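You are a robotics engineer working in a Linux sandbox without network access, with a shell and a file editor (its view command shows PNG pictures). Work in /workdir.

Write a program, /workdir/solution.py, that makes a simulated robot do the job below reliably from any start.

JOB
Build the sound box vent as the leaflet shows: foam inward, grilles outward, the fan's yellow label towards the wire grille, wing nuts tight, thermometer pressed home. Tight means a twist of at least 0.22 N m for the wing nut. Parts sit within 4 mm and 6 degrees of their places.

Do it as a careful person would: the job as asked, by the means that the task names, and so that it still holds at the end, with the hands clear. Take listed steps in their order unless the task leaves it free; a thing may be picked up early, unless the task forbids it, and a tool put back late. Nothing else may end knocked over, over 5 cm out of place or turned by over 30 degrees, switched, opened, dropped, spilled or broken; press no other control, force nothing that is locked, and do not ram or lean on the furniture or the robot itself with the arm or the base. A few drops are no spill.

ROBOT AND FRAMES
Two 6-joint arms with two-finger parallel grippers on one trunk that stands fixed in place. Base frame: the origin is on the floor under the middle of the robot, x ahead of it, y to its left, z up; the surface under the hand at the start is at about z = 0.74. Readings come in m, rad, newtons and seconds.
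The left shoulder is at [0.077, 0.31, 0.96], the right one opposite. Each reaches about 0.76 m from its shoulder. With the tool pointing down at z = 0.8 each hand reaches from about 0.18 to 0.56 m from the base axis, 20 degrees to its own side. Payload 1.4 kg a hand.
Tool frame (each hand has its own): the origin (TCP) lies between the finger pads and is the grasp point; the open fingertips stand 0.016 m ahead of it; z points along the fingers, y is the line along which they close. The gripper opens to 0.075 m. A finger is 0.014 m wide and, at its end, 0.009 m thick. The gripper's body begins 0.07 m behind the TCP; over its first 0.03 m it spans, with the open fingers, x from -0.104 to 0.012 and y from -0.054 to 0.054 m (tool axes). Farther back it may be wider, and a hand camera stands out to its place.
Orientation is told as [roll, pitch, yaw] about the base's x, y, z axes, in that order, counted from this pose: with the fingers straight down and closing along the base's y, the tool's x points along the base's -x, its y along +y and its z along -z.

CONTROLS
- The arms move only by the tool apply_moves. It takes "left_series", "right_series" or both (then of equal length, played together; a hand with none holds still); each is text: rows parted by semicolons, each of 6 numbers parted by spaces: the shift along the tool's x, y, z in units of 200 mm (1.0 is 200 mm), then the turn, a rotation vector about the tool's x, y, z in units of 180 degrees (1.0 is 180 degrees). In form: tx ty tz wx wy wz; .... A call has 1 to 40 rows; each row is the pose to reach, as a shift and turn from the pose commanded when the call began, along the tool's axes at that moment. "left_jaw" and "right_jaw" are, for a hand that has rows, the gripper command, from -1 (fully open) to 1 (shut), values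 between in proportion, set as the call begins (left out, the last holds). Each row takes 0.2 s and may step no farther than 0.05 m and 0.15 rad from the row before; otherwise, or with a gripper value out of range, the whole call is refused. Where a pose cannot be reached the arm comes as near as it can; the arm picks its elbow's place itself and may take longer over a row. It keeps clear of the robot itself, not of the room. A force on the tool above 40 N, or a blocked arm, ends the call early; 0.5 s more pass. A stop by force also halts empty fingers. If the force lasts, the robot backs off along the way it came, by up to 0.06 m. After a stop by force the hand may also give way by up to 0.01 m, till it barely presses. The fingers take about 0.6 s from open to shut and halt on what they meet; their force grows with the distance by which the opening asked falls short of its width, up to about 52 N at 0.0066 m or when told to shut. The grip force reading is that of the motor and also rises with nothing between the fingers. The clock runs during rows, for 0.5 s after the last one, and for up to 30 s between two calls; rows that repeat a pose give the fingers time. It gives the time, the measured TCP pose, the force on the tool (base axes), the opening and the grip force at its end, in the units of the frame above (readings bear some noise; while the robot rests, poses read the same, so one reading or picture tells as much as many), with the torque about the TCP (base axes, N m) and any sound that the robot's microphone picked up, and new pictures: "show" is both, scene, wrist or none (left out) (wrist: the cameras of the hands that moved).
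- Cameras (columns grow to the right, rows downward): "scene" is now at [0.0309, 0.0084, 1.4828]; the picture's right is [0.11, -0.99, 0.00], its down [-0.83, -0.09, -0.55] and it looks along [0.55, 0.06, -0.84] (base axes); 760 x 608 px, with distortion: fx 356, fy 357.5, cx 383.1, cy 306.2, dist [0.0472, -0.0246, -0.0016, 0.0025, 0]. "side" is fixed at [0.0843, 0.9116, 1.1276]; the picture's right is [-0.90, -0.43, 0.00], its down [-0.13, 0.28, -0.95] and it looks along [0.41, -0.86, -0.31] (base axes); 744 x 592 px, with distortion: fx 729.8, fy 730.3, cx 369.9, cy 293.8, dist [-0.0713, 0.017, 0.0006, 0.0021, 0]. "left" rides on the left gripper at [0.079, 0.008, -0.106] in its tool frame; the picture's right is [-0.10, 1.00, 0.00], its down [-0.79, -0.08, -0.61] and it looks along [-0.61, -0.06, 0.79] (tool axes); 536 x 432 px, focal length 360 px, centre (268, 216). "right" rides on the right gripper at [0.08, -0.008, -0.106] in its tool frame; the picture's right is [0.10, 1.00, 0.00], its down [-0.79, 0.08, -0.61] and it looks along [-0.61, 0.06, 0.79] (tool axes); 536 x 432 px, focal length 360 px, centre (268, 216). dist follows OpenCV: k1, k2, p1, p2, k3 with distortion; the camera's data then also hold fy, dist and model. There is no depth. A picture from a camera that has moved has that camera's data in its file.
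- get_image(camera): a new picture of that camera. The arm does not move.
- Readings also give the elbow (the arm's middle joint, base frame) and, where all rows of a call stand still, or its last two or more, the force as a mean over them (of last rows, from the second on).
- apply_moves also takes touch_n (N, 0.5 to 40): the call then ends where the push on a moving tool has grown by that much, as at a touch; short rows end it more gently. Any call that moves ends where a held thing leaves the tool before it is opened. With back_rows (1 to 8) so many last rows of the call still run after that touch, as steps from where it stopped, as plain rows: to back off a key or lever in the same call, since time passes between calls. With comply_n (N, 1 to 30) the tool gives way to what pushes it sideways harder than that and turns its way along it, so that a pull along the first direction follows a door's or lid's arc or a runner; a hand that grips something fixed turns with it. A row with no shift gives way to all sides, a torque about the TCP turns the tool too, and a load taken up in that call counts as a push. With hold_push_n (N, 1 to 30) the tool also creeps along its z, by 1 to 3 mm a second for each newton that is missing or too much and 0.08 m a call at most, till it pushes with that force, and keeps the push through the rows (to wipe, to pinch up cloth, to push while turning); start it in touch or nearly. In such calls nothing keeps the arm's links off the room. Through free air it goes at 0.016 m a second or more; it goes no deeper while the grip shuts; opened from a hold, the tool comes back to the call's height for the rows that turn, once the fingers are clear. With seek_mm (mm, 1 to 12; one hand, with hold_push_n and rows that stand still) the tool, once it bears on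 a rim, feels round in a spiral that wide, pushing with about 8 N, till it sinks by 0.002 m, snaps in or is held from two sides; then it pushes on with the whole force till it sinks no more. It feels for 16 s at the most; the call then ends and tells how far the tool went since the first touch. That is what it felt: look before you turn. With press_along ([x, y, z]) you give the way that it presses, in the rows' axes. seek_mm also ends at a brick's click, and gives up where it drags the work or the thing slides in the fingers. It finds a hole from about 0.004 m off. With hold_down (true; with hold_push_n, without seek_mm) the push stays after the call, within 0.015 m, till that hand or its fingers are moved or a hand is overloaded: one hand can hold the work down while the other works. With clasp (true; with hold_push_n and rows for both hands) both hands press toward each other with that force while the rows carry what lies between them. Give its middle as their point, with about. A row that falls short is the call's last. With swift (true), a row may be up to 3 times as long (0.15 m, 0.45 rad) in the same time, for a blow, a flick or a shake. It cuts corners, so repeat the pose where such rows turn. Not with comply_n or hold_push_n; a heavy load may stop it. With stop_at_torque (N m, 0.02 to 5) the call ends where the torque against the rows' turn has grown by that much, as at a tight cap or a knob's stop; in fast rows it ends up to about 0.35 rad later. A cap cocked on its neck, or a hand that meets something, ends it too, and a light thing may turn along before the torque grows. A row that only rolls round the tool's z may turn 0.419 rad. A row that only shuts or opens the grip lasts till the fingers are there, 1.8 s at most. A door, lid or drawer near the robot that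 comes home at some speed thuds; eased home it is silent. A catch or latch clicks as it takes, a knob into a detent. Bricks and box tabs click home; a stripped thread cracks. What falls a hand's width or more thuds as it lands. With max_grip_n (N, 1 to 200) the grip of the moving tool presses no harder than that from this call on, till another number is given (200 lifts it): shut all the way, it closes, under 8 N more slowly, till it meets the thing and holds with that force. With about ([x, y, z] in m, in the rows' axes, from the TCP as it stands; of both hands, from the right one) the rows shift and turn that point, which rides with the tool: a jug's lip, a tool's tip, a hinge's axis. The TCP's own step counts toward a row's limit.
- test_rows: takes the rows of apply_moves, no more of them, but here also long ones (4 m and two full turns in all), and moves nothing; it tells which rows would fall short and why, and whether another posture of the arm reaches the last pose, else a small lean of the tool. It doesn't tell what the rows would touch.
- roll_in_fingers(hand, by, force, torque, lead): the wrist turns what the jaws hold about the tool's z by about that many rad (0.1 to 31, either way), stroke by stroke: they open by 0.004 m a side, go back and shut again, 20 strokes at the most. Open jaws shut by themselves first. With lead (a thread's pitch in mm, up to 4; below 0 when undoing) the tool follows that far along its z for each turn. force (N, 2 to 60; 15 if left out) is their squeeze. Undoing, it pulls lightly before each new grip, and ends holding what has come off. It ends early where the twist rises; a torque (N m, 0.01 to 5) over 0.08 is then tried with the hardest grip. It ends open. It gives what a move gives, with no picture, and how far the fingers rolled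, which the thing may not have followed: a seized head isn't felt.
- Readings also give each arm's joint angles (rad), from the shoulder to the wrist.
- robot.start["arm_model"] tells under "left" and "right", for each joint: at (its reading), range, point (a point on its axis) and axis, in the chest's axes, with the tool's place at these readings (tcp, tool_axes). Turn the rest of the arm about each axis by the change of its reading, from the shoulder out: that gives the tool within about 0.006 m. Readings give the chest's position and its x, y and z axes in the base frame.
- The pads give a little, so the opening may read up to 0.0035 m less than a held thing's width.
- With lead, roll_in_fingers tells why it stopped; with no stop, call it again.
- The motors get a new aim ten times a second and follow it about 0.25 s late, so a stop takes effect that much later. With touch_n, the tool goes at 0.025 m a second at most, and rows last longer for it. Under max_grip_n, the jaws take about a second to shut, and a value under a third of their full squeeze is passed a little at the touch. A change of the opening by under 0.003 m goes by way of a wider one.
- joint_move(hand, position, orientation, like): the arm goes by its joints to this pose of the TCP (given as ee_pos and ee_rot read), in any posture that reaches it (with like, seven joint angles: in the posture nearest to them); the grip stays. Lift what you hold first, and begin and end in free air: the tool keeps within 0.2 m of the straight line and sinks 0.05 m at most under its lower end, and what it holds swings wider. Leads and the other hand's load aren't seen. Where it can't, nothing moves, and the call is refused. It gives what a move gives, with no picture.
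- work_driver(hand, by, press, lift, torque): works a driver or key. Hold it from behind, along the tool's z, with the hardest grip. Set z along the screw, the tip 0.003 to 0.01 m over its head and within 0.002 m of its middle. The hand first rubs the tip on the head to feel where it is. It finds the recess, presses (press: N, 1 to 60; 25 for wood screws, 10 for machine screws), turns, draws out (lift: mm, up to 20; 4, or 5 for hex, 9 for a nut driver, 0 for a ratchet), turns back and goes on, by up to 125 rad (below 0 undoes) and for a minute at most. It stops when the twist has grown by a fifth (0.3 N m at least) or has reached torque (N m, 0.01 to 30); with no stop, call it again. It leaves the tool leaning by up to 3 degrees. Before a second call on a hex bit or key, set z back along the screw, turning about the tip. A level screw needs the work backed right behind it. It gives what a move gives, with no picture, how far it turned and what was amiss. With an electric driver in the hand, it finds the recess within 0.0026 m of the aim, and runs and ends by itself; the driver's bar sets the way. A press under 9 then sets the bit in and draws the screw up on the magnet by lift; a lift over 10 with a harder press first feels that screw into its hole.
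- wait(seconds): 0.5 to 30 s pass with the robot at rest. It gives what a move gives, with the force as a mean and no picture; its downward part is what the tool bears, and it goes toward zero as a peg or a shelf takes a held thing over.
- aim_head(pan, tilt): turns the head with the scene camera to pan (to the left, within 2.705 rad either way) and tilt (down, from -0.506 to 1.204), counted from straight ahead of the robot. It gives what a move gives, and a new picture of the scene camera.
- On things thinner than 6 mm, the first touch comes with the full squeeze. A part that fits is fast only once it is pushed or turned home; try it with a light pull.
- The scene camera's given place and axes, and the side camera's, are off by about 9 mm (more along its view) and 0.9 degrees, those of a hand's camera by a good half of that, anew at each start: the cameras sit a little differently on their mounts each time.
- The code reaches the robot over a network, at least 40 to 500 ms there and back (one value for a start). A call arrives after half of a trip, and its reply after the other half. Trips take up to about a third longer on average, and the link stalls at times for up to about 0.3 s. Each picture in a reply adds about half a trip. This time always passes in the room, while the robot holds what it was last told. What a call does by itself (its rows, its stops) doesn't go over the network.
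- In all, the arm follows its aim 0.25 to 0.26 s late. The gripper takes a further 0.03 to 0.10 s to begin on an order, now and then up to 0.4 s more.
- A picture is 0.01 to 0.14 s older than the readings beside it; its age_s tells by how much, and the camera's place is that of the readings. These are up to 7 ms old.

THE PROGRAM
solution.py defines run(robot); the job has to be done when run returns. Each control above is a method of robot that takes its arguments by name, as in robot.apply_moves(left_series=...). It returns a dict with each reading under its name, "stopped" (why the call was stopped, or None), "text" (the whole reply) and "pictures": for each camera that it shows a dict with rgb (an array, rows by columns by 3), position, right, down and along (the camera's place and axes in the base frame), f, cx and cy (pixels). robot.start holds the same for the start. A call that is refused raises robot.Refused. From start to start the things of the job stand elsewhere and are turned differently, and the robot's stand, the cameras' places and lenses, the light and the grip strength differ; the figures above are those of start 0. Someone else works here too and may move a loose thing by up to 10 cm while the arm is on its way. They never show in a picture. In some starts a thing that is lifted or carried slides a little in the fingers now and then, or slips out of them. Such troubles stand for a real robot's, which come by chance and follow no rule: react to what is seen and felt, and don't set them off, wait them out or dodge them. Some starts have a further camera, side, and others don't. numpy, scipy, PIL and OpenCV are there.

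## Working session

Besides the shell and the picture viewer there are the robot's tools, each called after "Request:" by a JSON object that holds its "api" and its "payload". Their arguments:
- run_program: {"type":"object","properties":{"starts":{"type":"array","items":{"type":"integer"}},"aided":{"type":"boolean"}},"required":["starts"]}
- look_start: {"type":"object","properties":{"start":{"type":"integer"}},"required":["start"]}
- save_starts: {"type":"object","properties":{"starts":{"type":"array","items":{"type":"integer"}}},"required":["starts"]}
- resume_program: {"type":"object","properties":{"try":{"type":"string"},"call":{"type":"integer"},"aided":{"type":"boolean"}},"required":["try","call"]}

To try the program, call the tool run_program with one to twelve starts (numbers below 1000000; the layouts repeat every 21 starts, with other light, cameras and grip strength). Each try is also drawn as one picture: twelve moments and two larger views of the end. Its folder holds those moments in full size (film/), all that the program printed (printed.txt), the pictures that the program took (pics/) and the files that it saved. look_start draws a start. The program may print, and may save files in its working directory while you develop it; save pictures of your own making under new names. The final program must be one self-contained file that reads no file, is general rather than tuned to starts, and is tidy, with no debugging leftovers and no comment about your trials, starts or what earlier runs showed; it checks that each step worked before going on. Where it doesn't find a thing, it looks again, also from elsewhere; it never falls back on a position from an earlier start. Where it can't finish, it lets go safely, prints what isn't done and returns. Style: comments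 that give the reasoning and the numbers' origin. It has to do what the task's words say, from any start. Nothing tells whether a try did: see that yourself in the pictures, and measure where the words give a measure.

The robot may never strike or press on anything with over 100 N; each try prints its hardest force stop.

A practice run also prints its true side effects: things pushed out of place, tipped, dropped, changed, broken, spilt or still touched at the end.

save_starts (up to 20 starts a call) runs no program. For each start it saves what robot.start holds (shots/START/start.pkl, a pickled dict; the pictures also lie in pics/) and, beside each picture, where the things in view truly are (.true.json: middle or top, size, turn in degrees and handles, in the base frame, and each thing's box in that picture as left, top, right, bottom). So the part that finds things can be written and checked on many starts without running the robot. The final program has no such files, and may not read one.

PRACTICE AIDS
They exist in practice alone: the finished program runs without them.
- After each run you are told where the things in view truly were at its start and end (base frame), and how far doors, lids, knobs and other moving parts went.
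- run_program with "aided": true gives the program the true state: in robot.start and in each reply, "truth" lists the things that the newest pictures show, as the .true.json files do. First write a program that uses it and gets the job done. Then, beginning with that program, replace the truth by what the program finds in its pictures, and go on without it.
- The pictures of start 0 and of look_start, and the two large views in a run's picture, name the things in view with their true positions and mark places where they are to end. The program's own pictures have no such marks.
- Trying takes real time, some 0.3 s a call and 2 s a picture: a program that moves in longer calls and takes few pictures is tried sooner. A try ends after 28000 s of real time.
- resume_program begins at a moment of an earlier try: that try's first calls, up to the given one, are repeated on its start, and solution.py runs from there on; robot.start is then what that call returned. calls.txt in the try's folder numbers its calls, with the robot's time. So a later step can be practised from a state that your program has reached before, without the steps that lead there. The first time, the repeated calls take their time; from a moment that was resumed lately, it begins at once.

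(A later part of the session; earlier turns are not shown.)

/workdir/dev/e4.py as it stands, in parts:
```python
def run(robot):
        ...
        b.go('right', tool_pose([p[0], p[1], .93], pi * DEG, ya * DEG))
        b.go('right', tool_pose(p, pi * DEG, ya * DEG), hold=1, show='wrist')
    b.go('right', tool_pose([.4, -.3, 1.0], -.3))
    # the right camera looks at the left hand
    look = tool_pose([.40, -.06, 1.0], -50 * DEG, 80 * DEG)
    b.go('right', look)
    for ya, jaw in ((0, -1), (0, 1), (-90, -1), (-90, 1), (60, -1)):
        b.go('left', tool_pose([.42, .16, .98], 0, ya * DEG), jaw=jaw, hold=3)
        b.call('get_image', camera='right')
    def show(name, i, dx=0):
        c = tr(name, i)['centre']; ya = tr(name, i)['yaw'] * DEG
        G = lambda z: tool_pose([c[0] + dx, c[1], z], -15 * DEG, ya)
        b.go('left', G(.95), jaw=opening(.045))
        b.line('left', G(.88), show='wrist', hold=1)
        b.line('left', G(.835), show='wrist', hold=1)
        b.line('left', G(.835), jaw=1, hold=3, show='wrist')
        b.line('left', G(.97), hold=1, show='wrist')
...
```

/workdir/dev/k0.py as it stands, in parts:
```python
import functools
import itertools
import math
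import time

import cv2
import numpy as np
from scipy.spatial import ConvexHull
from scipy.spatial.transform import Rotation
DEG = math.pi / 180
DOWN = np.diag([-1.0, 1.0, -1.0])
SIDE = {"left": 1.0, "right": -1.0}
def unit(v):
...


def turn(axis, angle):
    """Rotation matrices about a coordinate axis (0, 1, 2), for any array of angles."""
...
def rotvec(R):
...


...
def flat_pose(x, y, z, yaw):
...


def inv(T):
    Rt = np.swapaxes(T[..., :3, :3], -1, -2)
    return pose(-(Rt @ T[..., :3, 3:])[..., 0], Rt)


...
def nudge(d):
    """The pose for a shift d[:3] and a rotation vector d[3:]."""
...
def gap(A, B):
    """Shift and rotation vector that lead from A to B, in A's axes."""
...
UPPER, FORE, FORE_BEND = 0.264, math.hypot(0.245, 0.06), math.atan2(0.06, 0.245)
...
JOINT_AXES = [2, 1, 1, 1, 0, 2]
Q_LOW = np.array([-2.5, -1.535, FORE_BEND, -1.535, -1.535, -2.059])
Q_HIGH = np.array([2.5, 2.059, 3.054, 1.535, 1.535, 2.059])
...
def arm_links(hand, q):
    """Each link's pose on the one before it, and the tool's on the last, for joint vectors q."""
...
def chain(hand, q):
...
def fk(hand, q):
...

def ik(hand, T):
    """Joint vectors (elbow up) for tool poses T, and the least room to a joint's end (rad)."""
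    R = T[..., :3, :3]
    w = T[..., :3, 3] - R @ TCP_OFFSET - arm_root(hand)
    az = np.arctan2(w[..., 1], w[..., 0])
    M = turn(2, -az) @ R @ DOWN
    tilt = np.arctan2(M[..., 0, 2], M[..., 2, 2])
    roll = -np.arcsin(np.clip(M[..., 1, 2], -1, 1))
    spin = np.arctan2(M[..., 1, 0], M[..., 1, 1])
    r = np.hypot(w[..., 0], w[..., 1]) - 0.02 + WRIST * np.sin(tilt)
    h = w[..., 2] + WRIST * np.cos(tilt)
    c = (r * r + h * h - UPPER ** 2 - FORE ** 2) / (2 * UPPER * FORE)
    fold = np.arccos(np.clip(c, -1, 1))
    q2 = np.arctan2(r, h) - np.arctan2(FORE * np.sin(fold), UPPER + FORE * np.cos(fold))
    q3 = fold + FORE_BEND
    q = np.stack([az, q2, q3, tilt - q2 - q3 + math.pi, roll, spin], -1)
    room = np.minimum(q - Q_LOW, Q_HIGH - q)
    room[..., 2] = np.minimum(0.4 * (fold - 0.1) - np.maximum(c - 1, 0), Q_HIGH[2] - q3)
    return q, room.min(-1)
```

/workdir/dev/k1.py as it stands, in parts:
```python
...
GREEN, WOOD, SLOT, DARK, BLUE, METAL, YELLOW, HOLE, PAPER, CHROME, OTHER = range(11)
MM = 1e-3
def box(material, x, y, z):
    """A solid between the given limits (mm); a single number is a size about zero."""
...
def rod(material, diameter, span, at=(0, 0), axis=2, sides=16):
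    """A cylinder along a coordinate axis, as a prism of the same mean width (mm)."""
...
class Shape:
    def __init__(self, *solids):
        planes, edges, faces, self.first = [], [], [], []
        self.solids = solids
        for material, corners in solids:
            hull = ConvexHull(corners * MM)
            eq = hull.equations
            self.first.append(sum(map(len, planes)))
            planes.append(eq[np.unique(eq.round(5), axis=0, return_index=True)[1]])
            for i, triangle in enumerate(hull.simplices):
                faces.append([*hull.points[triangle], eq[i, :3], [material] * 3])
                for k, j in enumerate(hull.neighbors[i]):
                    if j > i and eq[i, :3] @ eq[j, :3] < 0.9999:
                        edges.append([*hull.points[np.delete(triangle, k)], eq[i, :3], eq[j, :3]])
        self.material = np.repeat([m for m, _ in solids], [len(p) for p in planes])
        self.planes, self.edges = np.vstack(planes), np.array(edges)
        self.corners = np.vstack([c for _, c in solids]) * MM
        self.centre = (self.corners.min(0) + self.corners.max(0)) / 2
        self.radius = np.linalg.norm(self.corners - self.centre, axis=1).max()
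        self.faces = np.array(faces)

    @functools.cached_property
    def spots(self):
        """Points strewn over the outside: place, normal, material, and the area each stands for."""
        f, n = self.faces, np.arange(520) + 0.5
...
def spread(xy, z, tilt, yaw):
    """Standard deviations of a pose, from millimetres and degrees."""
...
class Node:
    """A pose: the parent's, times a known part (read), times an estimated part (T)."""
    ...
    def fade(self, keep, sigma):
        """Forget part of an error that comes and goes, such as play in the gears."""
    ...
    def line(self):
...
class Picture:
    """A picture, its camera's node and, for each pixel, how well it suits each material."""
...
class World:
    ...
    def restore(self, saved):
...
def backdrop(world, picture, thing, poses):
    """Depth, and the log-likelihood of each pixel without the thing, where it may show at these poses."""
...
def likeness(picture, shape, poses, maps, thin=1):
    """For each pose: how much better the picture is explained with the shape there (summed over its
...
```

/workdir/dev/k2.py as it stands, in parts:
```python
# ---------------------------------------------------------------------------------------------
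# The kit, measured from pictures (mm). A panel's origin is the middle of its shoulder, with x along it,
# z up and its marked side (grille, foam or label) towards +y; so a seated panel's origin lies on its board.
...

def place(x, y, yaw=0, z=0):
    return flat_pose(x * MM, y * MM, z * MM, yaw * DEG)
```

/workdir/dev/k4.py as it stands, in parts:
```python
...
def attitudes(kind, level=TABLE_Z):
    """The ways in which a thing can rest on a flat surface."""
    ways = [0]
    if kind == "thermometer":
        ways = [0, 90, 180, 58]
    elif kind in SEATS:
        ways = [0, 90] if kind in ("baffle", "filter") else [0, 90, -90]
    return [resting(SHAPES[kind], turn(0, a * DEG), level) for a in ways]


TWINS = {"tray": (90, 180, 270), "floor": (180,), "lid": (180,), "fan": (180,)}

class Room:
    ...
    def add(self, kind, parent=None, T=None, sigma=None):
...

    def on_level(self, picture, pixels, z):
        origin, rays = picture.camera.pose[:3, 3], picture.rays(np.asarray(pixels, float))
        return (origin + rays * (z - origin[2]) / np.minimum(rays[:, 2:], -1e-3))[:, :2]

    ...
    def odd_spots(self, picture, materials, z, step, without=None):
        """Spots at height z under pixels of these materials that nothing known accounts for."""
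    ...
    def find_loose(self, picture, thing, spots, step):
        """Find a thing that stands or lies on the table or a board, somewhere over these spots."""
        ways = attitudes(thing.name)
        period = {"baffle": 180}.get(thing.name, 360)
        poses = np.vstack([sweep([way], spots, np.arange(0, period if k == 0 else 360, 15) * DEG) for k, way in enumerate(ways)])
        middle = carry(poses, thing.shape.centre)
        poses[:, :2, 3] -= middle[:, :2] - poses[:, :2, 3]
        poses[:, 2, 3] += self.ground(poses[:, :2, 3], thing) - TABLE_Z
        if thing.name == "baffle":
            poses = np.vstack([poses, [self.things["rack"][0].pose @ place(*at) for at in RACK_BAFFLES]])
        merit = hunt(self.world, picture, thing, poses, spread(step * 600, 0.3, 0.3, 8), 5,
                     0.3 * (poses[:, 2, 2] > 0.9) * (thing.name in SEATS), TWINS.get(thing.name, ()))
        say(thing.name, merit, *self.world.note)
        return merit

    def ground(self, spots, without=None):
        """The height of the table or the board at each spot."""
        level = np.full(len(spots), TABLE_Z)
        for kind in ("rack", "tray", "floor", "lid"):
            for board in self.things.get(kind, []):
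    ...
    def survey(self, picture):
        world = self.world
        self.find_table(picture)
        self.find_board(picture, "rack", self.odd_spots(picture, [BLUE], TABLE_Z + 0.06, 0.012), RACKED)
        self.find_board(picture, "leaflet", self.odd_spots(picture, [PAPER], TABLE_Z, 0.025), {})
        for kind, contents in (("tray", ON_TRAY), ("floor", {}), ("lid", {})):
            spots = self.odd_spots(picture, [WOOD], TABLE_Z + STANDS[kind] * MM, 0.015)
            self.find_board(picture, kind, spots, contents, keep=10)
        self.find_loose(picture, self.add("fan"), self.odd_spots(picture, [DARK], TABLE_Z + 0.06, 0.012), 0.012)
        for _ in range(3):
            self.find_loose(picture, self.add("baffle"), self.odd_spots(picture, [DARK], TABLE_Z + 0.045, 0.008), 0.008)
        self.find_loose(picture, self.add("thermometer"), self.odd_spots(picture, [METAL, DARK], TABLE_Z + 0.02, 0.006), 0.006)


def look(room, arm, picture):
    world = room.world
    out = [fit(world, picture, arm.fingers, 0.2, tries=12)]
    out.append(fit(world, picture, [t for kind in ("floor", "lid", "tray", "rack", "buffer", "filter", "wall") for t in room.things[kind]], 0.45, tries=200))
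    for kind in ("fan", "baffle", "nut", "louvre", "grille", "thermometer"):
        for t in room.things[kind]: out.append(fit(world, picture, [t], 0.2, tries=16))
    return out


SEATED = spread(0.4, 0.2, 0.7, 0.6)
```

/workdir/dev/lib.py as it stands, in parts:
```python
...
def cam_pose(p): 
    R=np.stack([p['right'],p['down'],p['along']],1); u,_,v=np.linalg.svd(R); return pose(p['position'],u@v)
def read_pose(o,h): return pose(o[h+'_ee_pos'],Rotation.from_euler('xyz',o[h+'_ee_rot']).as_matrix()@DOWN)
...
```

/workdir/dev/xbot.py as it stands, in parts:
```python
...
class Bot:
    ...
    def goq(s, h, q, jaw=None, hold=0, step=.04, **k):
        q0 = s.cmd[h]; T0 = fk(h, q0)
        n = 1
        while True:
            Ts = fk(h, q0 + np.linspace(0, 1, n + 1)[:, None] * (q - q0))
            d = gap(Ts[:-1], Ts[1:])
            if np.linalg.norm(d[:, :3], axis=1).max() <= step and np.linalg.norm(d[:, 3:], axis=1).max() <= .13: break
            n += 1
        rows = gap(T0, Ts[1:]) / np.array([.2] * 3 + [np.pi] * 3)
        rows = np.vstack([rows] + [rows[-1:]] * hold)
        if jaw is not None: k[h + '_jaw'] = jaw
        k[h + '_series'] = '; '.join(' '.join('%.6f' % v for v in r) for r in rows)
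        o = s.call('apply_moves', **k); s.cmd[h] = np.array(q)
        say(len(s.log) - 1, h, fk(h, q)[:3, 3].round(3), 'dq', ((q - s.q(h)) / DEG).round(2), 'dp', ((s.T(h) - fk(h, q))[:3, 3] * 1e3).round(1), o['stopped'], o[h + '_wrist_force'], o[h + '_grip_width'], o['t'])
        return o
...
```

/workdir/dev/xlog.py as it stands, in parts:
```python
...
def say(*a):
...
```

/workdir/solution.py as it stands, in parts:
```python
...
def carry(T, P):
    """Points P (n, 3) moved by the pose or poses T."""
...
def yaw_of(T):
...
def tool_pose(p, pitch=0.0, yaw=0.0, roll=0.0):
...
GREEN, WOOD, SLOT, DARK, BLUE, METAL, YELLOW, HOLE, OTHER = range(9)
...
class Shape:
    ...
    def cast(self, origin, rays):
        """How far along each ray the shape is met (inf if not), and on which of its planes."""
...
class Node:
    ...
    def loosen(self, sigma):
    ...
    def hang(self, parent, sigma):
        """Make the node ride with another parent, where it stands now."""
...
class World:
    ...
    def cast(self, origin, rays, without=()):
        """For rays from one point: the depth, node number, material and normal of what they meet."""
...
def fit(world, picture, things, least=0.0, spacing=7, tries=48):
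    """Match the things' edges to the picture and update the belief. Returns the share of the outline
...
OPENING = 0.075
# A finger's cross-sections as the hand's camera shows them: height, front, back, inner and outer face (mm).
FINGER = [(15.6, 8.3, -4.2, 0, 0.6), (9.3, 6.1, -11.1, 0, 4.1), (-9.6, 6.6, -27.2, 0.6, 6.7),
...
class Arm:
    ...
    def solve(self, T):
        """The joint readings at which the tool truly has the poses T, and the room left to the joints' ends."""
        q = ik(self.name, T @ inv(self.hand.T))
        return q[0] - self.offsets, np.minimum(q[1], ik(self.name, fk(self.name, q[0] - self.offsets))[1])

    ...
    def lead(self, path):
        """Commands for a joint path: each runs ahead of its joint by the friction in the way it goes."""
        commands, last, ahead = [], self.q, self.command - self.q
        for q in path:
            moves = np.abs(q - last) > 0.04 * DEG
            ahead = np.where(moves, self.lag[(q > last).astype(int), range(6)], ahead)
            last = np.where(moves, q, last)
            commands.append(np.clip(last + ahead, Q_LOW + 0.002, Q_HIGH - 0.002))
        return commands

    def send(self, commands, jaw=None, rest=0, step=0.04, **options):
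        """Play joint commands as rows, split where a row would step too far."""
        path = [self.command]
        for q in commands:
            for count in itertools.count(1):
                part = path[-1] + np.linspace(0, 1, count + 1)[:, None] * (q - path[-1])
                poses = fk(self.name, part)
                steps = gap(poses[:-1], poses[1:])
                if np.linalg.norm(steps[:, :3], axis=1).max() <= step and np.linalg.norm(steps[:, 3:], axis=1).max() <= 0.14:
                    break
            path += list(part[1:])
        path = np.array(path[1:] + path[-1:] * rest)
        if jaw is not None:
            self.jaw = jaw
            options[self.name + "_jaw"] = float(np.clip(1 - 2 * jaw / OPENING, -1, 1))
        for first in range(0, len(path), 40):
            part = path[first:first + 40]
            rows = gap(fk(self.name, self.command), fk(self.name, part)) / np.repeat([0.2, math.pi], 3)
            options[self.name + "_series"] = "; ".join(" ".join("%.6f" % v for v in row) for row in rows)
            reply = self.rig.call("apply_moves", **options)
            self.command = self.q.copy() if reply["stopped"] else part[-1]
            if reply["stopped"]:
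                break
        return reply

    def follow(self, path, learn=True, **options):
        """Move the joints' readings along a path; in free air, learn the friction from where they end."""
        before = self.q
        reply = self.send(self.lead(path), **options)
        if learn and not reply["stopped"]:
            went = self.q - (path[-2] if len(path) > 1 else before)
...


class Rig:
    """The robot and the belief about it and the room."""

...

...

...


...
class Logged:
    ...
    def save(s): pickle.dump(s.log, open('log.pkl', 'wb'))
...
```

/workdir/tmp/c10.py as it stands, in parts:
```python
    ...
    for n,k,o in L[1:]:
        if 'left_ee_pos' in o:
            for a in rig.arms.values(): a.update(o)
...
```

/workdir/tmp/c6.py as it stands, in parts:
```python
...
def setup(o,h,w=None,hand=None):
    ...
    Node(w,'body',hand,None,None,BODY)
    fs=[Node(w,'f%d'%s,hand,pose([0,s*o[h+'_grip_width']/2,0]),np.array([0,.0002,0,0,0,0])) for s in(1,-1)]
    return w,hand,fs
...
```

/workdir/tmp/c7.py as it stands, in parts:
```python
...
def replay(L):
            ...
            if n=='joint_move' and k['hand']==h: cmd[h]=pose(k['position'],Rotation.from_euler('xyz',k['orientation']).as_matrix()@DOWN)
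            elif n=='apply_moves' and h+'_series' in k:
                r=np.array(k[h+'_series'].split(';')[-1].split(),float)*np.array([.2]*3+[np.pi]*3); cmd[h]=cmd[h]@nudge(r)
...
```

```bash
cd /workdir; export OMP_NUM_THREADS=1 OPENBLAS_NUM_THREADS=1
python - <<'E'
import re
p='dev/k0.py'; s=open(p).read()
s=s.replace("import functools\n","import collections\nimport functools\n").replace("import time\n","")
s=s.replace("from scipy.spatial import ConvexHull","from scipy.sparse.csgraph import dijkstra\nfrom scipy.spatial import ConvexHull")
s=s.replace("def inv(T):","def up(height):\n    return flat_pose(0, 0, height, 0)\n\n\ndef inv(T):")
s=s.replace("Q_LOW = np.array([-2.5, -1.535, FORE_BEND,","Q_LOW = np.array([-2.5, -1.535, FORE_BEND + 0.05,")
open(p,'w').write(s)
p='dev/k1.py'; s=open(p).read()
s=s.replace("""        self.faces = np.array(faces)
""","""        self.faces = np.array(faces)
        # For keeping clear, each solid but the mere markings counts as the box around it.
        limits = np.array([(c.min(0), c.max(0)) for _, c in solids if np.ptp(c, axis=0).min() > 1.6]) * MM
        self.frames, self.halves = pose(limits.mean(1)), (limits[:, 1] - limits[:, 0]) / 2
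""")
open(p,'w').write(s)
p='dev/k2.py'; s=open(p).read()
s=re.sub(r'"leaflet": Shape.*\n','"leaflet": Shape(box(PAPER, 4, 414, (0, 302))),\n',s)
s=s.replace("""def place(x, y""","""LEAFLET_LEAN = 26.6 * DEG


def place(x, y""")
open(p,'w').write(s)
p='dev/k4.py'; s=open(p).read()
s=s.replace("""    ways = [0]
""","""    ways = [0]
    if kind == "leaflet":
        return [pose([0, 0, level], turn(1, LEAFLET_LEAN))]
""")
s=s[:s.index("def look(room")]+"\n"
s=s.replace('TWINS = {','SEATED = spread(0.4, 0.2, 0.7, 0.6)\nTWINS = {')
open(p,'w').write(s.rstrip()+"\n")
E
cat > dev/k3.py <<'E'


# ---------------------------------------------------------------------------------------------
# Keeping clear: boxes against boxes.

def boxes(placed):
    """The poses and half sizes of all boxes of these (poses, shape) pairs."""
    return (np.concatenate([T[..., None, :, :] @ shape.frames for T, shape in placed], -3),
            np.vstack([shape.halves for _, shape in placed]))


def clearance(movers, obstacles, cap=0.04):
    """For each of a row of poses of the moving boxes, their distance from the obstacles, up to `cap`
    (by separating axes, so never overstated; below zero where they overlap)."""
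    (frames, half), (back, size) = movers, (inv(obstacles[0]), obstacles[1])
    local = frames[..., :3, 3] @ back[:, :3, :3].reshape(-1, 3).T + back[:, :3, 3].ravel()
    beyond = np.maximum(np.abs(local) - size.ravel(), 0) ** 2
    reach = (np.linalg.norm(half, axis=1)[:, None] + cap) ** 2
    row, mover, other = np.nonzero(beyond[..., 0::3] + beyond[..., 1::3] + beyond[..., 2::3] < reach)
    D = back[other] @ frames[row, mover]
    R = D[:, :3, :3]
    own, fixed = np.swapaxes(R, 1, 2), np.broadcast_to(np.eye(3), R.shape)
    axes = unit(np.concatenate([fixed, own, np.cross(fixed[:, :, None], own[:, None]).reshape(-1, 9, 3)], 1) + 1e-9)
    apart = np.abs(axes @ D[:, :3, 3:]) - np.abs(axes) @ size[other][..., None] - np.abs(axes @ R) @ half[mover][..., None]
    result = np.full(len(frames), cap)
    np.minimum.at(result, row, apart.max((1, 2), initial=-1))
    return result


# ---------------------------------------------------------------------------------------------
# The arms: where they truly are, and how to bring them to a pose in spite of friction.

OPENING = 0.075
# A finger's cross-sections as the hand's camera shows them: height, front, back, inner and outer face (mm).
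FINGER = [(15.6, 8.3, -4.2, 0, 0.6), (9.3, 6.1, -11.1, 0, 4.1), (-9.6, 6.6, -27.2, 0.6, 6.7),
          (-49.9, 6.8, -61, 3.1, 23.2)]


def finger_shape(side):
    rings = [np.array([[f, side * i, z], [b, side * i, z], [f, side * o, z], [b, side * (i + o) / 2, z]])
             for z, f, b, i, o in FINGER]
    return Shape(*[(DARK, np.vstack(pair)) for pair in zip(rings, rings[1:])],
                 box(OTHER, (-88, 10), (2 * side, 27 * side), (-69, -48)))


def finger_bulk(side):
    """The same outline in steps, and at least as thick as the description has the finger's end."""
    return Shape(*[box(OTHER, (back, 8), (0, side * thick), z) for z, back, thick in (
        ((11, 16), -9, 8), ((1, 11), -18, 8), ((-10, 1), -27, 8), ((-23, -10), -38, 12), ((-36, -23), -50, 18),
        ((-49, -36), -61, 23), ((-69, -49), -88, 27))])


FINGER_BULK = [finger_bulk(1), finger_bulk(-1)]
HAND_SHAPE = Shape(box(OTHER, (-104, 12), 112, (-100, -66)), rod(OTHER, 66, (-200, -100), (-44, 0), sides=8))
LINK_SHAPES = [None, Shape(box(OTHER, 110, 110, (-40, 300))), Shape(box(OTHER, (-40, 280), 84, (-45, 55))),
               Shape(box(OTHER, (-40, 100), 72, (-110, 30))), None, None]
CAMERA_SHAPE = Shape(box(OTHER, 34, 34, (-32, -2)), box(OTHER, 14, (0, 75), (-70, -20)))
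# What each joint's reading may be off by, and how far it rests short of its command (degrees).
JOINT_ERROR = np.array([1.6, 0.7, 0.7, 2.5, 2.2, 4.0]) * DEG
FRICTION = np.array([0.33, 1.1, 0.92, 0.72, 0.78, 0.88]) * DEG
PLAY = spread(0.5, 0.5, 0.15, 0.2)
HAND_MOUNT = np.array([3 * MM, 3 * MM, 6.5 * MM, 0.3 * DEG, 0.3 * DEG, 0.3 * DEG])
# About how far the hand and its load travel for a radian of each joint (m).
LEVER = np.array([0.45, 0.45, 0.35, 0.28, 0.22, 0.14])


class Trouble(Exception):
    """A step did not work; whoever catches this looks again and tries anew."""


def camera_pose(data):
    u, _, v = np.linalg.svd(np.stack([data["right"], data["down"], data["along"]], 1))
    return pose(data["position"], u @ v)


def read_pose(reply, hand):
    return pose(reply[hand + "_ee_pos"], Rotation.from_euler("xyz", reply[hand + "_ee_rot"]).as_matrix() @ DOWN)


class Arm:
    def __init__(self, rig, name):
        self.rig, self.name, self.links, world = rig, name, [], rig.world
        for axis, error, shape in zip(JOINT_AXES, JOINT_ERROR, LINK_SHAPES):
            self.links.append(Node(world, "link", (self.links or [None])[-1], None, np.eye(6)[3 + axis] * error, shape))
        self.hand = Node(world, "hand", self.links[-1], None, PLAY, HAND_SHAPE)
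        self.fingers = [Node(world, "finger", self.hand, None, np.eye(6)[1] * 0.2 * MM, finger_shape(s)) for s in (1, -1)]
        self.camera = Node(world, "camera", self.hand, None, HAND_MOUNT, CAMERA_SHAPE)
        self.grasp = Node(world, "grasp", self.hand)
        start = rig.robot.start
        self.camera.read = inv(read_pose(start, name)) @ camera_pose(start["pictures"][name])
        self.q = ik(name, read_pose(start, name))[0]
        self.command = self.q.copy()
        self.lag = np.array([-FRICTION, FRICTION])
        self.held, self.jaw = None, OPENING
        self.update(start)

    def update(self, reply):
        q = ik(self.name, read_pose(reply, self.name))[0]
        self.hand.fade(math.exp(-0.05 - np.abs(q - self.q).max() / (8 * DEG)), PLAY)
        self.q, self.width = q, reply[self.name + "_grip_width"]
        self.force = np.array(reply[self.name + "_wrist_force"])
        for node, T in zip(self.links + [self.hand], arm_links(self.name, q)):
            node.read = T
        for node, side in zip(self.fingers, (1, -1)):
            node.read = pose([0, side * self.width / 2, 0])

    @property
    def pose(self):
        return self.hand.pose

    @property
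    def offsets(self):
        return np.array([rotvec(link.T[:3, :3])[axis] for link, axis in zip(self.links, JOINT_AXES)])

    def solve(self, T):
        """The joint readings at which the tool truly has the poses T, and the room left to the joints' ends."""
        return ik(self.name, T @ inv(self.hand.T), self.offsets)

    def boxes(self, q, opening=None):
        """The boxes of the arm at a row of joint readings: as it is now, or empty with this opening."""
        links = chain(self.name, q + self.offsets)
        hand = links[-1] @ self.hand.T
        placed = [(T, shape) for T, shape in zip(links, LINK_SHAPES) if shape]
        placed += [(hand, HAND_SHAPE), (hand @ self.camera.read, CAMERA_SHAPE)]
        if opening is None:
            opening = max(self.width, self.jaw)
            if self.held:
                placed.append((hand @ inv(self.pose) @ self.held.pose, self.held.shape))
        placed += [(hand @ flat_pose(0, side * opening / 2, 0, 0), shape) for side, shape in zip((1, -1), FINGER_BULK)]
        return boxes(placed)

    def route(self, goal, obstacles, margin):
        """A joint path to the goal that keeps the margin, or as much of it as its two ends allow:
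        the shortest way through random postures, whose links are tested only as they are needed."""
        ends = np.array([self.q, goal])
        at_ends = clearance(self.boxes(ends), obstacles)

        def free(q):
            way = np.linalg.norm((q[:, None] - ends) * LEVER, axis=-1)
            return clearance(self.boxes(q), obstacles, margin) >= np.minimum(margin, (at_ends - 0.002 + 0.12 * way).min(1))

        def joined(a, b):
            return free(np.linspace(a, b, 3 + int(np.linalg.norm((b - a) * LEVER) / 0.012))).all()

        if joined(*ends):
            return [goal]
        random = self.rig.world.random
        q = ends[0] + np.clip(random.uniform(-0.4, 1.4, (400, 1)), 0, 1) * (goal - ends[0])
        q = q + random.normal(size=q.shape) * random.uniform(0, 0.1, (400, 1)) / LEVER * [1, 1, 1, 1, 0.4, 1]
        q[:, 1] -= random.uniform(0, 0.3, 400)
        above, room = self.solve(up(np.linspace(0.02, 0.14, 7))[:, None] @ fk(self.name, ends + self.offsets))
        q = np.vstack([above[room > 0.02], np.clip(q, Q_LOW + 0.04, Q_HIGH - 0.04)])
        q = np.vstack([ends, q[free(q)][:170]])
        length = np.linalg.norm((q[:, None] - q) * LEVER, axis=-1) + 0.02
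        length[0, 1] = length[1, 0] = np.inf
        tested = set()
        for _ in range(400):
            before = dijkstra(length, indices=1, return_predecessors=True)[1]
            if before[0] < 0:
                break
            path = [0]
            while path[-1] != 1:
                path.append(before[path[-1]])
            for a, b in zip(path, path[1:]):
                if (a, b) not in tested and not joined(q[a], q[b]):
                    length[a, b] = length[b, a] = np.inf
                    break
                tested.add((a, b))
            else:
                return list(q[path[1:]])
        return None

    def lead(self, path):
        """Commands for a joint path: each runs ahead of its joint by the friction in the way it goes."""
        commands, last, ahead = [], self.q, self.command - self.q
        for q in path:
            moves = np.abs(q - last) > 0.04 * DEG
            ahead = np.where(moves, self.lag[(q > last).astype(int), range(6)], ahead)
            last = np.where(moves, q, last)
            commands.append(np.clip(last + ahead, Q_LOW + 0.002, Q_HIGH - 0.002))
        return commands

    def send(self, commands, jaw=None, step=0.04, **options):
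        """Play joint commands as rows, split where a row would step too far."""
        path = [self.command]
        for q in commands:
            for count in itertools.count(1):
                part = np.linspace(path[-1], q, count + 1)
                poses = fk(self.name, part)
                steps = gap(poses[:-1], poses[1:])
                if np.linalg.norm(steps[:, :3], axis=1).max() <= step and np.linalg.norm(steps[:, 3:], axis=1).max() <= 0.14:
                    break
            path += list(part[1:])
        if jaw is not None:
            self.jaw = jaw
            options[self.name + "_jaw"] = float(np.clip(1 - 2 * jaw / OPENING, -1, 1))
        for first in range(1, len(path), 40):
            part = np.array(path[first:first + 40])
            rows = gap(fk(self.name, self.command), fk(self.name, part)) / np.repeat([0.2, math.pi], 3)
            options[self.name + "_series"] = "; ".join(" ".join("%.6f" % v for v in row) for row in rows)
            reply = self.rig.call("apply_moves", **options)
            self.command = self.q.copy() if reply["stopped"] else part[-1]
            if reply["stopped"]:
                break
        return reply

    def follow(self, path, learn=True, **options):
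        """Move the joints' readings along a path; in free air, learn the friction from where they end."""
        before = self.q
        reply = self.send(self.lead(path), **options)
        if reply["stopped"] and learn:
            raise Trouble(reply["stopped"])
        if learn:
            went = path[-1] - (path[-2] if len(path) > 1 else before)
            for j in np.flatnonzero(np.abs(went) > 0.04 * DEG):
                way = int(went[j] > 0)
                change = np.clip(self.command[j] - self.q[j] - self.lag[way, j], -0.6 * DEG, 0.6 * DEG)
                self.lag[way, j] += 0.7 * change
        return reply

    def glide(self, T, step=0.012, **options):
        """Move the tool to T along a straight line."""
        way = gap(self.pose, T)
        count = 1 + int(max(np.linalg.norm(way[:3]) / step, np.linalg.norm(way[3:]) / 0.1))
        q, room = self.solve(self.pose @ nudge(np.linspace(0, 1, count + 1)[1:, None] * way))
        if room.min() < -0.01:
            raise Trouble("out of reach")
        return self.follow(list(q), **options)

    def home_in(self, T, within, point=(0, 0, 0), tries=5):
        """Glide to T, and go on correcting until a point that rides with the tool is that near its place."""
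        for _ in range(tries):
            miss = gap(self.pose, T)
            say("     miss", miss[:3] * 1e3, miss[3:] / DEG)
            if max(np.linalg.norm(miss[:3] + np.cross(miss[3:], point)), 0.06 * np.linalg.norm(miss[3:])) < within:
                break
            self.glide(T)

    def set_jaw(self, opening, **options):
        return self.send([self.command] * 2, jaw=opening, **options)


class Rig:
    """The robot and the belief about it and the room."""

    def __init__(self, robot):
        self.robot, self.world = robot, World()
        self.head = Node(self.world, "camera", None, None, 1.8 * HAND_MOUNT)
        self.arms = {name: Arm(self, name) for name in SIDE}

    def call(self, control, **arguments):
        reply = getattr(self.robot, control)(**arguments)
        if "left_ee_pos" in reply:
            for arm in self.arms.values():
                arm.update(reply)
        return reply

    def picture(self, camera):
        data = self.call("get_image", camera=camera)["pictures"][camera]
        if camera in self.arms:
            return Picture(data, self.arms[camera].camera)
        self.head.read = camera_pose(data)
        return Picture(data, self.head)
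E
python - <<'E'
p='/workdir/dev/k0.py'; s=open(p).read()
s=s.replace('''def ik(hand, T):
    """Joint vectors (elbow up) for tool poses T, and the least room to a joint's end (rad)."""''','''def ik(hand, T, offsets=0.0):
    """Joint vectors (elbow up, less the offsets) for tool poses T, and the least room to a joint's end (rad)."""''')
s=s.replace('''roll, spin], -1)
''','''roll, spin], -1) - offsets
''')
s=s.replace("np.minimum(0.4 * (fold - 0.1) - np.maximum(c - 1, 0), Q_HIGH[2] - q3)","np.minimum(0.4 * (q[..., 2] - FORE_BEND - 0.1) - np.maximum(c - 1, 0), Q_HIGH[2] - q3)")
open(p,'w').write(s)
E
```

```text
(no output)
```

```bash
cd /workdir; export OMP_NUM_THREADS=1 OPENBLAS_NUM_THREADS=1
cat > dev/k5.py <<'E'


# ---------------------------------------------------------------------------------------------
# Choosing grips, hands and places to regrip.

def pinch(point, across, toward):
    """The tool's pose at a point (mm), closing along `across` with the fingers pointing along `toward`."""
    return pose(np.array(point) * MM, np.stack([np.cross(across, toward), across, toward], -1))


def slant(degrees, axis=0):
    """Straight down, leant towards the x or y axis."""
    return np.eye(3)[axis] * math.sin(degrees * DEG) - np.eye(3)[2] * math.cos(degrees * DEG)


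Grip = collections.namedtuple("Grip", "pose width cost")


@functools.cache
def grips(kind):
    """The ways to hold a thing, in its own axes, as arrays. The cost says how little a way is liked."""
    shape, ways = SHAPES[kind], []
    low, high = shape.corners.min(0) / MM, shape.corners.max(0) / MM
    x_axis, y_axis, _ = np.eye(3)
    for flip in (1, -1):
        if kind in SEATS:
            # By the top edge, deep enough for the whole pad (it ends 10 mm behind the TCP).
            for x in np.arange(-96, 97, 12) if kind == "wall" else (-20, 0, 20):
                for tilt in range(-40, 41, 8):
                    ways.append((pinch((x, (low[1] + high[1]) / 2, high[2] - 12), flip * y_axis, slant(tilt)),
                                 high[1] - low[1], abs(x) / 150 + (tilt / 45) ** 2))
        if kind == "baffle":
            # Across its width, which is the only way when it lies flat.
            for z in (45, 70):
                for tilt in range(-120, 121, 10):
                    ways.append((pinch((0, 0, z), flip * x_axis, slant(tilt, 1)), 60, 1.5))
        if kind == "lid":
            for tilt in range(-40, 41, 8):
                ways.append((pinch((-8, 0, 29), flip * y_axis, slant(tilt)), 19, (tilt / 45) ** 2))
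        if kind == "floor":
            for y in (-74, 74):
                for tilt in (-20, -10, 0, 10, 20):
                    ways.append((pinch((0, y, 9), flip * y_axis, slant(tilt)), 22.1, (tilt / 45) ** 2))
    poses, widths, costs = map(np.array, zip(*ways))
    return Grip(poses, widths * MM, costs)


class Seat:
    """A place for a thing: a pose on a parent, and how deep the thing sinks in after its first touch."""

    def __init__(self, parent, T, depth=0.0, cost=0.0):
        self.parent, self.T, self.depth, self.cost = parent, T, depth, cost

    @property
    def pose(self):
        return self.parent.pose @ self.T


def opening_for(width):
    return np.minimum(width + 0.014, OPENING)


def hover(shape, T, obstacles):
    """How far a thing must rise from T to be 12 mm above whatever stands within 26 mm of it."""
    heights = np.arange(0.012, 0.2, 0.004)
    room = clearance(boxes([(up(heights) @ T, shape)]), obstacles, 0.026)
    return next((h for k, h in enumerate(heights) if (room[k:] >= np.minimum(0.026, 0.0115 + heights[k:] - h)).all()), 0.2)


def rise(shape, T, tool):
    """How far the tool must rise for its fingertips to be 15 mm above the thing at T."""
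    return carry(T, shape.corners)[..., 2].max(-1)[..., None] + 0.031 - tool[..., 2, 3]


def plan(room, thing, goals, rests, holder=None):
    """The first leg (arm, grip, seat) of the cheapest way to bring a thing to one of the goals, putting
    it down on the rests to regrip where need be. Reach is reckoned for all ways at once; clearance,
    which takes longer, only for the places that the best way so far uses."""
    arms, shape, ways = list(room.rig.arms.values()), thing.shape, grips(thing.name)
    if holder:
        ways = Grip(*(np.concatenate([[v], rest]) for v, rest in zip((inv(thing.pose) @ holder.pose, holder.width, 0), ways)))
    seats = [None] + goals + rests
    places = np.array([thing.pose] + [seat.pose for seat in seats[1:]])
    fees = np.array([np.inf] + [seat.cost for seat in seats[1:]])
    tools, around = places[:, None] @ ways.pose, room.obstacles([thing])
    lifts = np.maximum(rise(shape, places, tools), 0.02)

    def reach(arm, tool, lift):
        (low, low_room), (high, high_room) = arm.solve(tool), arm.solve(up(lift) @ tool)
        spare = np.minimum(low_room, high_room) - 0.03
        return low, high, np.where((spare > 0) & (tool[..., 2, 2] < 0), 0.012 / (np.abs(spare) + 0.01), np.inf)

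    cost = np.array([reach(arm, tools, lifts)[2] for arm in arms])
    if holder:
        cost[:, :, 0] = np.where([[arm is holder] for arm in arms], cost[:, :, 0], np.inf)
        cost[:, 0] = np.inf
        cost[arms.index(holder), 0, 0] = 0
    checked = {(a, 0) for a in (0, 1) if holder}
    while True:
        to_go = np.where(np.arange(len(seats)) <= len(goals), 0, np.inf)
        for _ in range(3):
            arriving = cost + (to_go + fees)[:, None]
            total = cost + (arriving.min(1) + ways.cost + 2)[:, None]
            to_go = np.minimum(to_go, total.min((0, 2)))
        if np.isinf(total[:, 0]).all():
            return None
        legs, at = [], 0
        while not 0 < at <= len(goals):
            a, g = np.unravel_index(total[:, at].argmin(), total[:, at].shape)
            legs.append((a, g, at, at := arriving[a, :, g].argmin()))
        unchecked = {(a, p) for a, _, *ends in legs for p in ends} - checked
        if not unchecked:
            a, g, _, p = legs[0]
            say("  plan", thing.name, [(arms[a].name, ways.pose[g, :3, 3] * 1e3, ways.pose[g, :3, 2], p) for a, g, _, p in legs], total[:, 0].min(), len(checked))
            return arms[a], Grip(*(v[g] for v in ways)), seats[p]
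        for a, p in unchecked:
            low, high, cost[a, p] = (lambda r: (*r[:2], np.where(np.isfinite(cost[a, p]), r[2], np.inf)))(
                reach(arms[a], tools[p], np.maximum(lifts[p], hover(shape, places[p], around) * (thing.name != "floor"))))
            ok = np.flatnonzero(np.isfinite(cost[a, p]))
            if len(ok):
                opening = opening_for(ways.width[ok])
                spare = np.min([clearance(arms[a].boxes(q[ok], opening), around, 0.02) for q in (low, (low + high) / 2, high)], 0)
                if thing.name != "floor":
                    own = clearance(arms[a].boxes(low[ok], opening), boxes([(places[p], shape)]), 0.02)
                    spare = np.where(own > 0.001, spare, -1)
                cost[a, p, ok] += np.where(spare > 0.0005, 0.003 / (np.abs(spare) + 0.001), np.inf)
        checked |= unchecked
E
cat > dev/k6.py <<'E'


# ---------------------------------------------------------------------------------------------
# Looking, picking and putting.

# The middle of what a hand's camera sees below its fingertips, as a direction in the tool's axes.
GAZE = np.array([-0.41, 0, 0.91])
# How a thing may sit in the fingers, in the tool's axes: the pads fix all but a slide and a turn on them.
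SLIDE = np.array([2 * MM, 0.3 * MM, 2 * MM, 0.6 * DEG, 3 * DEG, 0.6 * DEG])


def park_pose(hand):
    return tool_pose([0.25, 0.48 * SIDE[hand], 1.02], -0.1, 0.5 * SIDE[hand])


class Hands:
    def __init__(self, robot):
        self.rig = Rig(robot)
        self.room, self.world, self.arms = Room(self.rig), self.rig.world, self.rig.arms

    def other(self, arm):
        return next(a for a in self.arms.values() if a is not arm)

    def drive(self, arm, goal):
        obstacles = self.room.obstacles([arm.held], self.other(arm))
        for margin in (0.025, 0.014, 0.007):
            path = arm.route(goal, obstacles, margin)
            if path:
                say("   route", margin, len(path))
                # The arm follows 0.25 s late, so it rests at each corner not to cut it.
                return arm.follow([q for q in path for _ in range(2)][:-1], jaw=arm.jaw, step=0.032)
        raise Trouble("no free way")

    def park(self, arm):
        goal = ik(arm.name, park_pose(arm.name))[0]
        if np.abs(arm.q - goal).max() > 0.1:
            self.drive(arm, goal)

    def travel(self, arm, T, jaw=None):
        self.park(self.other(arm))
        goal, room = arm.solve(T)
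        if room < 0:
            raise Trouble("out of reach")
        arm.jaw = arm.jaw if jaw is None else jaw
        self.drive(arm, goal)

    def view(self, arm, point, distance):
        """Bring a hand's camera about that far from a point, looking down on it as steeply as it can."""
        random, count = self.world.random, 600
        far = distance * random.uniform(0.85, 1.2, count)
        R = tool_pose(np.zeros(3), random.uniform(-40, 25, count) * DEG, random.uniform(-150, 150, count) * DEG)[:, :3, :3]
        eye = point - R @ GAZE * far[:, None]
        q, room = arm.solve(pose(eye - R @ arm.camera.read[:3, 3], R))
        ok = np.flatnonzero(room > 0.05)
        if len(ok):
            ok = ok[clearance(arm.boxes(q[ok], OPENING), self.room.obstacles()) > 0.035]
        cost = 1.5 * (R @ GAZE)[:, 2] + np.abs(far / distance - 1) + 0.3 * np.linalg.norm((q - arm.q) * LEVER, axis=1) + 0.2 * np.abs(q[:, 5])
        for k in ok[np.argsort(cost[ok])][:20]:
            others = [node for a in self.arms.values() for node in a.links + a.fingers + [a.hand, a.camera]]
            if self.world.cast(eye[k], (point - eye[k])[None], others)[0][0] > 1 - 0.045 / far[k]:
                self.park(self.other(arm))
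                arm.jaw = OPENING
                return self.drive(arm, q[k])
        raise Trouble("no view")

    def glance(self, arm, without=None):
        """Take a picture with a hand's camera, and correct the belief by its fingers and the things at rest."""
        picture = self.rig.picture(arm.name)
        fingers = fit(self.world, picture, arm.fingers, 0.1, tries=12)
        T = arm.pose  # DEV
        picture.share = fit(self.world, picture, self.room.at_rest([without, arm.held]), 0.4, tries=150)
        say("   glance", arm.name, fingers, picture.share, gap(T, arm.pose)[:3] * 1e3, gap(T, arm.pose)[3:] / DEG)
        snap(self, picture)  # DEV
        return picture

    def confirm(self, picture, thing, node, sigma, level=False):
        """Match one thing anew, allowing its node that much change. True if it is there."""
        saved, before = self.world.save(), thing.pose
        node.loosen(sigma, level)
        share = fit(self.world, picture, [thing], tries=32)
        _, seen, suited = likeness(picture, thing.shape, thing.pose[None], backdrop(self.world, picture, thing, thing.pose[None]))
        say("   confirm", thing.name, share, seen[0], suited[0], gap(before, thing.pose)[:3] * 1e3, gap(before, thing.pose)[3:] / DEG)
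        snap(self, picture, thing)  # DEV
        if share > 0.25 and suited[0] > 0.6:
            return True
        self.world.restore(saved)
        return False

    def sight(self, arm, thing):
        """Check that a thing is where it is believed to be."""
        picture = self.glance(arm, thing if thing.name not in ("floor", "lid") else None)
        loose = thing.parent is None or thing.parent is self.room.table
        return self.confirm(picture, thing, thing, spread(4, 0.5, 0.3, 4) if loose else spread(1, 0.3, 0.5, 1), True)

    def sight_held(self, arm):
        return self.confirm(self.glance(arm), arm.held, arm.grasp, SLIDE / 2)

    def pick(self, arm, thing, grip):
        def aim(height):
            return up(height) @ thing.pose @ grip.pose

        height = rise(thing.shape, thing.pose, aim(0))[0] if thing.name != "floor" else 0.03
        self.travel(arm, aim(height), opening_for(grip.width))
        if not self.sight(arm, thing):
            raise Trouble("not there")
        arm.home_in(aim(height - 0.008), 0.0015, tries=2)
        arm.glide(aim(0))
        arm.home_in(aim(0), 0.0015, tries=2)
        arm.set_jaw(0)
        say("   width", arm.width, grip.width)
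        if not -0.004 < arm.width - grip.width < 0.003:
            raise Trouble("the fingers did not get it")
        # The pads square the thing up and centre it; its slide and turn on them stay as they were.
        d = gap(grip.pose, inv(thing.pose) @ arm.pose)
        say("   grip off", d[:3] * 1e3, d[3:] / DEG)
        arm.grasp.put(arm.hand, np.eye(4), SLIDE / 2)
        thing.put(arm.grasp, inv(grip.pose @ nudge(d * [1, 0, 1, 0, 1, 0])), np.zeros(6))
        arm.held = thing
        if thing.name != "floor":
            arm.glide(up(hover(thing.shape, thing.pose, self.room.obstacles([thing]))) @ arm.pose)

    def let_go(self, arm, parent, sigma):
        thing = arm.held
        arm.glide(arm.pose, learn=False)
        arm.set_jaw(float(opening_for(arm.width)))
        thing.hang(parent, sigma)
        arm.held = None
        arm.glide(up(max(rise(thing.shape, thing.pose, arm.pose)[0], 0) if thing.name != "floor" else 0.03) @ arm.pose)

    def put(self, arm, thing, seat):
        def aim(height):
            return up(height) @ seat.pose @ inv(thing.pose) @ arm.pose

        def above():
            return (thing.pose[:3, 3] - seat.pose[:3, 3])[2]

        def foot():
            return carry(inv(arm.pose) @ thing.pose, [0, 0, -TAB * MM])

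        height = hover(thing.shape, seat.pose, self.room.obstacles([thing]))
        self.travel(arm, aim(height))
        self.sight_held(arm)
        if height > 0.03:
            arm.home_in(aim(height), 0.0015, foot(), 2)
        arm.home_in(aim(seat.depth + 0.005), 0.001, foot(), 2)
        self.sight_held(arm)
        arm.home_in(aim(seat.depth + 0.003), 0.0004, foot())
        tell(self, thing)  # DEV
        arm.glide(aim(-0.002), 0.004, learn=False)
        say("   down", above(), gap(seat.pose, thing.pose)[:3] * 1e3, gap(seat.pose, thing.pose)[3:] / DEG, arm.force)
        if above() > 0.004 and seat.depth:
            down = (fk(arm.name, arm.command)[:3, :3].T @ [0, 0, -1]).tolist()
            reply = arm.send([arm.command] * 2, hold_push_n=8, seek_mm=4, press_along=down)
            say("   seek", [line for line in reply["text"].split("\n") if not line.startswith(("left_", "right_", "chest", "head", "truth"))])
            say("   down", above(), gap(seat.pose, thing.pose)[:3] * 1e3, gap(seat.pose, thing.pose)[3:] / DEG, arm.force)
            arm.resync()
        self.let_go(arm, seat.parent, SEATED)
        if seat.depth:
            thing.put(seat.parent, seat.T, SEATED)
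        self.sight(arm, thing)
        tell(self, thing)  # DEV

    def bring(self, thing, goals, rests=list):
        for _ in range(4):
            leg = plan(self.room, thing, goals, []) or plan(self.room, thing, goals, rests())
            if not leg:
                raise Trouble("no way to bring the " + thing.name)
            arm, grip, seat = leg
            self.pick(arm, thing, grip)
            self.put(arm, thing, seat)
            if seat in goals:
                return seat
E
cat > dev/k7.py <<'E'


class Job(Hands):
    def survey(self):
        for name, arm in self.arms.items():
            raised = up(max(0, 0.97 - arm.pose[2, 3])) @ arm.pose
            arm.follow([ik(name, raised)[0], ik(name, park_pose(name))[0]], jaw=OPENING)
        self.rig.call("aim_head", pan=0.0, tilt=0.95)
        self.room.survey(self.rig.picture("scene"))
        self.floor = self.room.things["floor"][0]

    def calibrate(self):
        for name in ("right", "left"):
            arm = self.arms[name]
            for point, far in ((self.floor.pose[:3, 3], 0.34), (self.room.things["tray" if name == "right" else "rack"][0].pose[:3, 3], 0.3)):
                self.view(arm, point, far)
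                self.glance(arm)

    def draw_near(self):
        floor = self.floor
        T = floor.pose
        if T[0, 3] < 0.39:
            return
        goal = Seat(self.room.table, flat_pose(0.375, T[1, 3], STANDS["floor"] * MM, math.copysign(math.pi / 2, yaw_of(T))))
        arm, grip, _ = plan(self.room, floor, [goal], [])
        self.pick(arm, floor, grip)
        arm.glide(goal.pose @ inv(floor.pose) @ arm.pose, learn=False)
        self.let_go(arm, None, spread(3, 0.3, 0.05, 2))
        floor.put(None, flat_pose(*floor.pose[:2, 3], T[2, 3], yaw_of(floor.pose)), spread(3, 0.3, 0.05, 2))
        self.view(arm, floor.pose[:3, 3], 0.3)
        self.glance(arm)
        tell(self, floor)  # DEV

    def seats(self, kind, k, both=False):
        x, y, yaw = SEATS[kind][k]
        return [Seat(self.floor, place(x, y, yaw + a), TAB * MM) for a in ((0, 180) if both else (0,))]

    def wall_slots(self):
        return [Seat(self.floor, place(x, y, yaw), TAB * MM) for x in (-30, 0, 30) for y in (-56, 56) for yaw in (0, 180)]

    def panel(self, kind, k):
        thing = self.room.things[kind][k]
        self.bring(thing, self.seats(kind, k, kind in ("baffle", "filter")), self.wall_slots)

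    def steps(self):
        P = functools.partial
        return [self.survey, self.calibrate, self.draw_near] + [P(self.panel, "baffle", k) for k in (2, 1, 0)] + [
            P(self.panel, "fan", 0), P(self.panel, "filter", 0), P(self.panel, "louvre", 0), P(self.panel, "grille", 0),
            P(self.panel, "wall", 0), P(self.panel, "wall", 1)]
E
python - <<'E'
p='/workdir/dev/k4.py'; s=open(p).read()
s=s.replace('''    def on_level(self''','''    def at_rest(self, without=()):
        return [thing for things in self.things.values() for thing in things
                if thing.name != "leaflet" and not any(node in without for node in thing.line)]

    def obstacles(self, without=(), arm=None):
        """The boxes of the table, of all things but these and what rides on them, and of an arm."""
        frames, half = boxes([(up(TABLE_Z), GROUND)] + [(thing.pose, thing.shape) for thing in self.at_rest(without) + self.things["leaflet"]])
        if arm:
            more = arm.boxes(arm.q)
            frames, half = np.vstack([frames, more[0]]), np.vstack([half, more[1] + 0.01])
        return frames, half

    def on_level(self''')
s=s.replace('SEATED = spread','GROUND = Shape(box(GREEN, 4000, 4000, (-200, 0)))\nSEATED = spread')
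s=s.replace('''        say(thing.name, merit, *self.world.note)
''','''        say(thing.name, merit, *self.world.note)
        if thing.name == "baffle":
            rack = self.things["rack"][0]
            for at in RACK_BAFFLES:
                if np.linalg.norm(gap(rack.pose @ place(*at), thing.pose)[:3]) < 0.02:
                    thing.put(rack, place(*at), SEATED)
''')
s=s.replace('''        self.find_loose(picture, self.add("thermometer"), self.odd_spots(picture, [METAL, DARK], TABLE_Z + 0.02, 0.006), 0.006)
''','')
open(p,'w').write(s)
p='/workdir/dev/k3.py'; s=open(p).read()
s=s.replace('''    def set_jaw(self''','''    def resync(self):
        """Make the command known again, after a call in which the robot moved it by itself."""
        T = fk(self.name, self.q)
        self.command = self.q.copy()
        self.rig.call("joint_move", hand=self.name, position=T[:3, 3].tolist(),
                      orientation=Rotation.from_matrix(T[:3, :3] @ DOWN).as_euler("xyz").tolist())

    def set_jaw(self''')
open(p,'w').write(s)
E
cat > dev/xlog.py <<'E'


# ---- development only ----
import pickle, time, traceback, io, zlib, types, os
np.set_printoptions(suppress=True, linewidth=250, precision=2)
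def _f(x):
    if isinstance(x, (float, np.floating)): return '%.4g' % x if abs(x) < .1 else '%.2f' % x
    if isinstance(x, np.ndarray): return '[' + ' '.join('%.1f' % v for v in x.ravel()) + ']'
    if isinstance(x, (tuple, list)): return '(' + ' '.join(map(_f, x)) + ')'
    return str(x)
def say(*a):
    with open('out.txt', 'a') as f: print(*map(_f, a), file=f)
class Logged:
    def __init__(s, robot, n=0):
        s.r = robot; s.start = robot.start; s.Refused = robot.Refused; s.n = n; s.truth = {}; s.log = []; s.note(robot.start)
    def note(s, o):
        if 'truth' in o and o.get('pictures'): s.truth = o['truth']
    def __getattr__(s, name):
        def f(**k):
            s.n += 1; o = getattr(s.r, name)(**k); s.note(o)
            s.log.append((s.n, name, k, {a: b for a, b in o.items() if a != 'pictures'}))
            if o.get('pictures'): s.pic = o['pictures']
            for key in o:
                if 'reach' in key or 'sound' in key or 'heard' in key or key == 'stopped' and o[key]: say('   !!', s.n, key, str(o[key])[:150])
            return o
        return f
_known = lambda: {**{'shape ' + k: v for k, v in SHAPES.items()}, **{k: v for k, v in globals().items() if isinstance(v, type) and v.__module__ == Rig.__module__}}
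def dumps(job):
    ids = {id(v): k for k, v in _known().items()}; ids[id(job.rig.robot)] = 'robot'
    class P(pickle.Pickler):
        def persistent_id(s, o): return ids.get(id(o))
    b = io.BytesIO(); P(b).dump(job); return zlib.compress(b.getvalue(), 1)
def loads(b, robot=None):
    known = _known(); known['robot'] = robot or 'robot'
    class U(pickle.Unpickler):
        def persistent_load(s, k): return known[k]
    return U(io.BytesIO(zlib.decompress(b))).load()
def snap(job, picture, thing=None):
    R = job.rig.robot; cam = [k for k, a in job.arms.items() if a.camera is picture.camera] or ['scene']
    open('snap_%03d.pkl' % R.n, 'wb').write(pickle.dumps((cam[0], {k: v for k, v in R.pic[cam[0]].items() if k != 'rgb'}, dumps(job))))
    say('      @%d' % R.n) if thing is None else None
NAMES = dict(floor='vent floor', lid='vent lid', baffle='foam baffle', fan='cooling fan', filter='blue dust filter', louvre='louvre panel', grille='wire grille panel', wall='side wall', buffer='rubber buffer', nut='wing nut', thermometer='thermometer')
def tell(job, thing):
    tr = [t for t in job.rig.robot.truth if NAMES[thing.name] in t['name']]
    if tr:
        c = carry(thing.pose, thing.shape.centre); t = min(tr, key=lambda t: np.linalg.norm(t['centre'] - c))
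        say('   truth', thing.name, np.array(t['centre']) * 1e3, t['yaw'], t['tilt'], 'belief off', (c - t['centre']) * 1e3)
def run(robot):
    first = 0
    if RESUME:
        R = Logged(robot, RESUME[1]); first, b = pickle.load(open('/workdir/runs/%s/state_%03d.pkl' % RESUME, 'rb')); job = loads(b, R)
    else:
        R = Logged(robot); job = Job(R)
    try:
        for k, step in list(enumerate(job.steps()))[first:LAST]:
            open('state_%03d.pkl' % R.n, 'wb').write(pickle.dumps((k, dumps(job))))
            say('== step', k, getattr(step, 'args', ''), 'call', R.n, 'cpu', time.process_time())
            step()
        open('state_%03d.pkl' % R.n, 'wb').write(pickle.dumps((LAST, dumps(job)))); say('== end call', R.n)
    except Exception:
        say(traceback.format_exc())
    finally:
        pickle.dump(R.log, open('log.pkl', 'wb'))
E
cat > mk.sh <<'E'
#!/bin/bash
# mk.sh LAST [try call]
cd /workdir; cat dev/k[0-9].py dev/xlog.py > solution.py
echo "LAST = ${1:-99}" >> solution.py
if [ -n "$2" ]; then echo "RESUME = ('$2', $3)" >> solution.py; else echo "RESUME = None" >> solution.py; fi
python -c "import ast;ast.parse(open('solution.py').read())"
E
chmod +x mk.sh; ./mk.sh 6
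```

```text
(no output)
```

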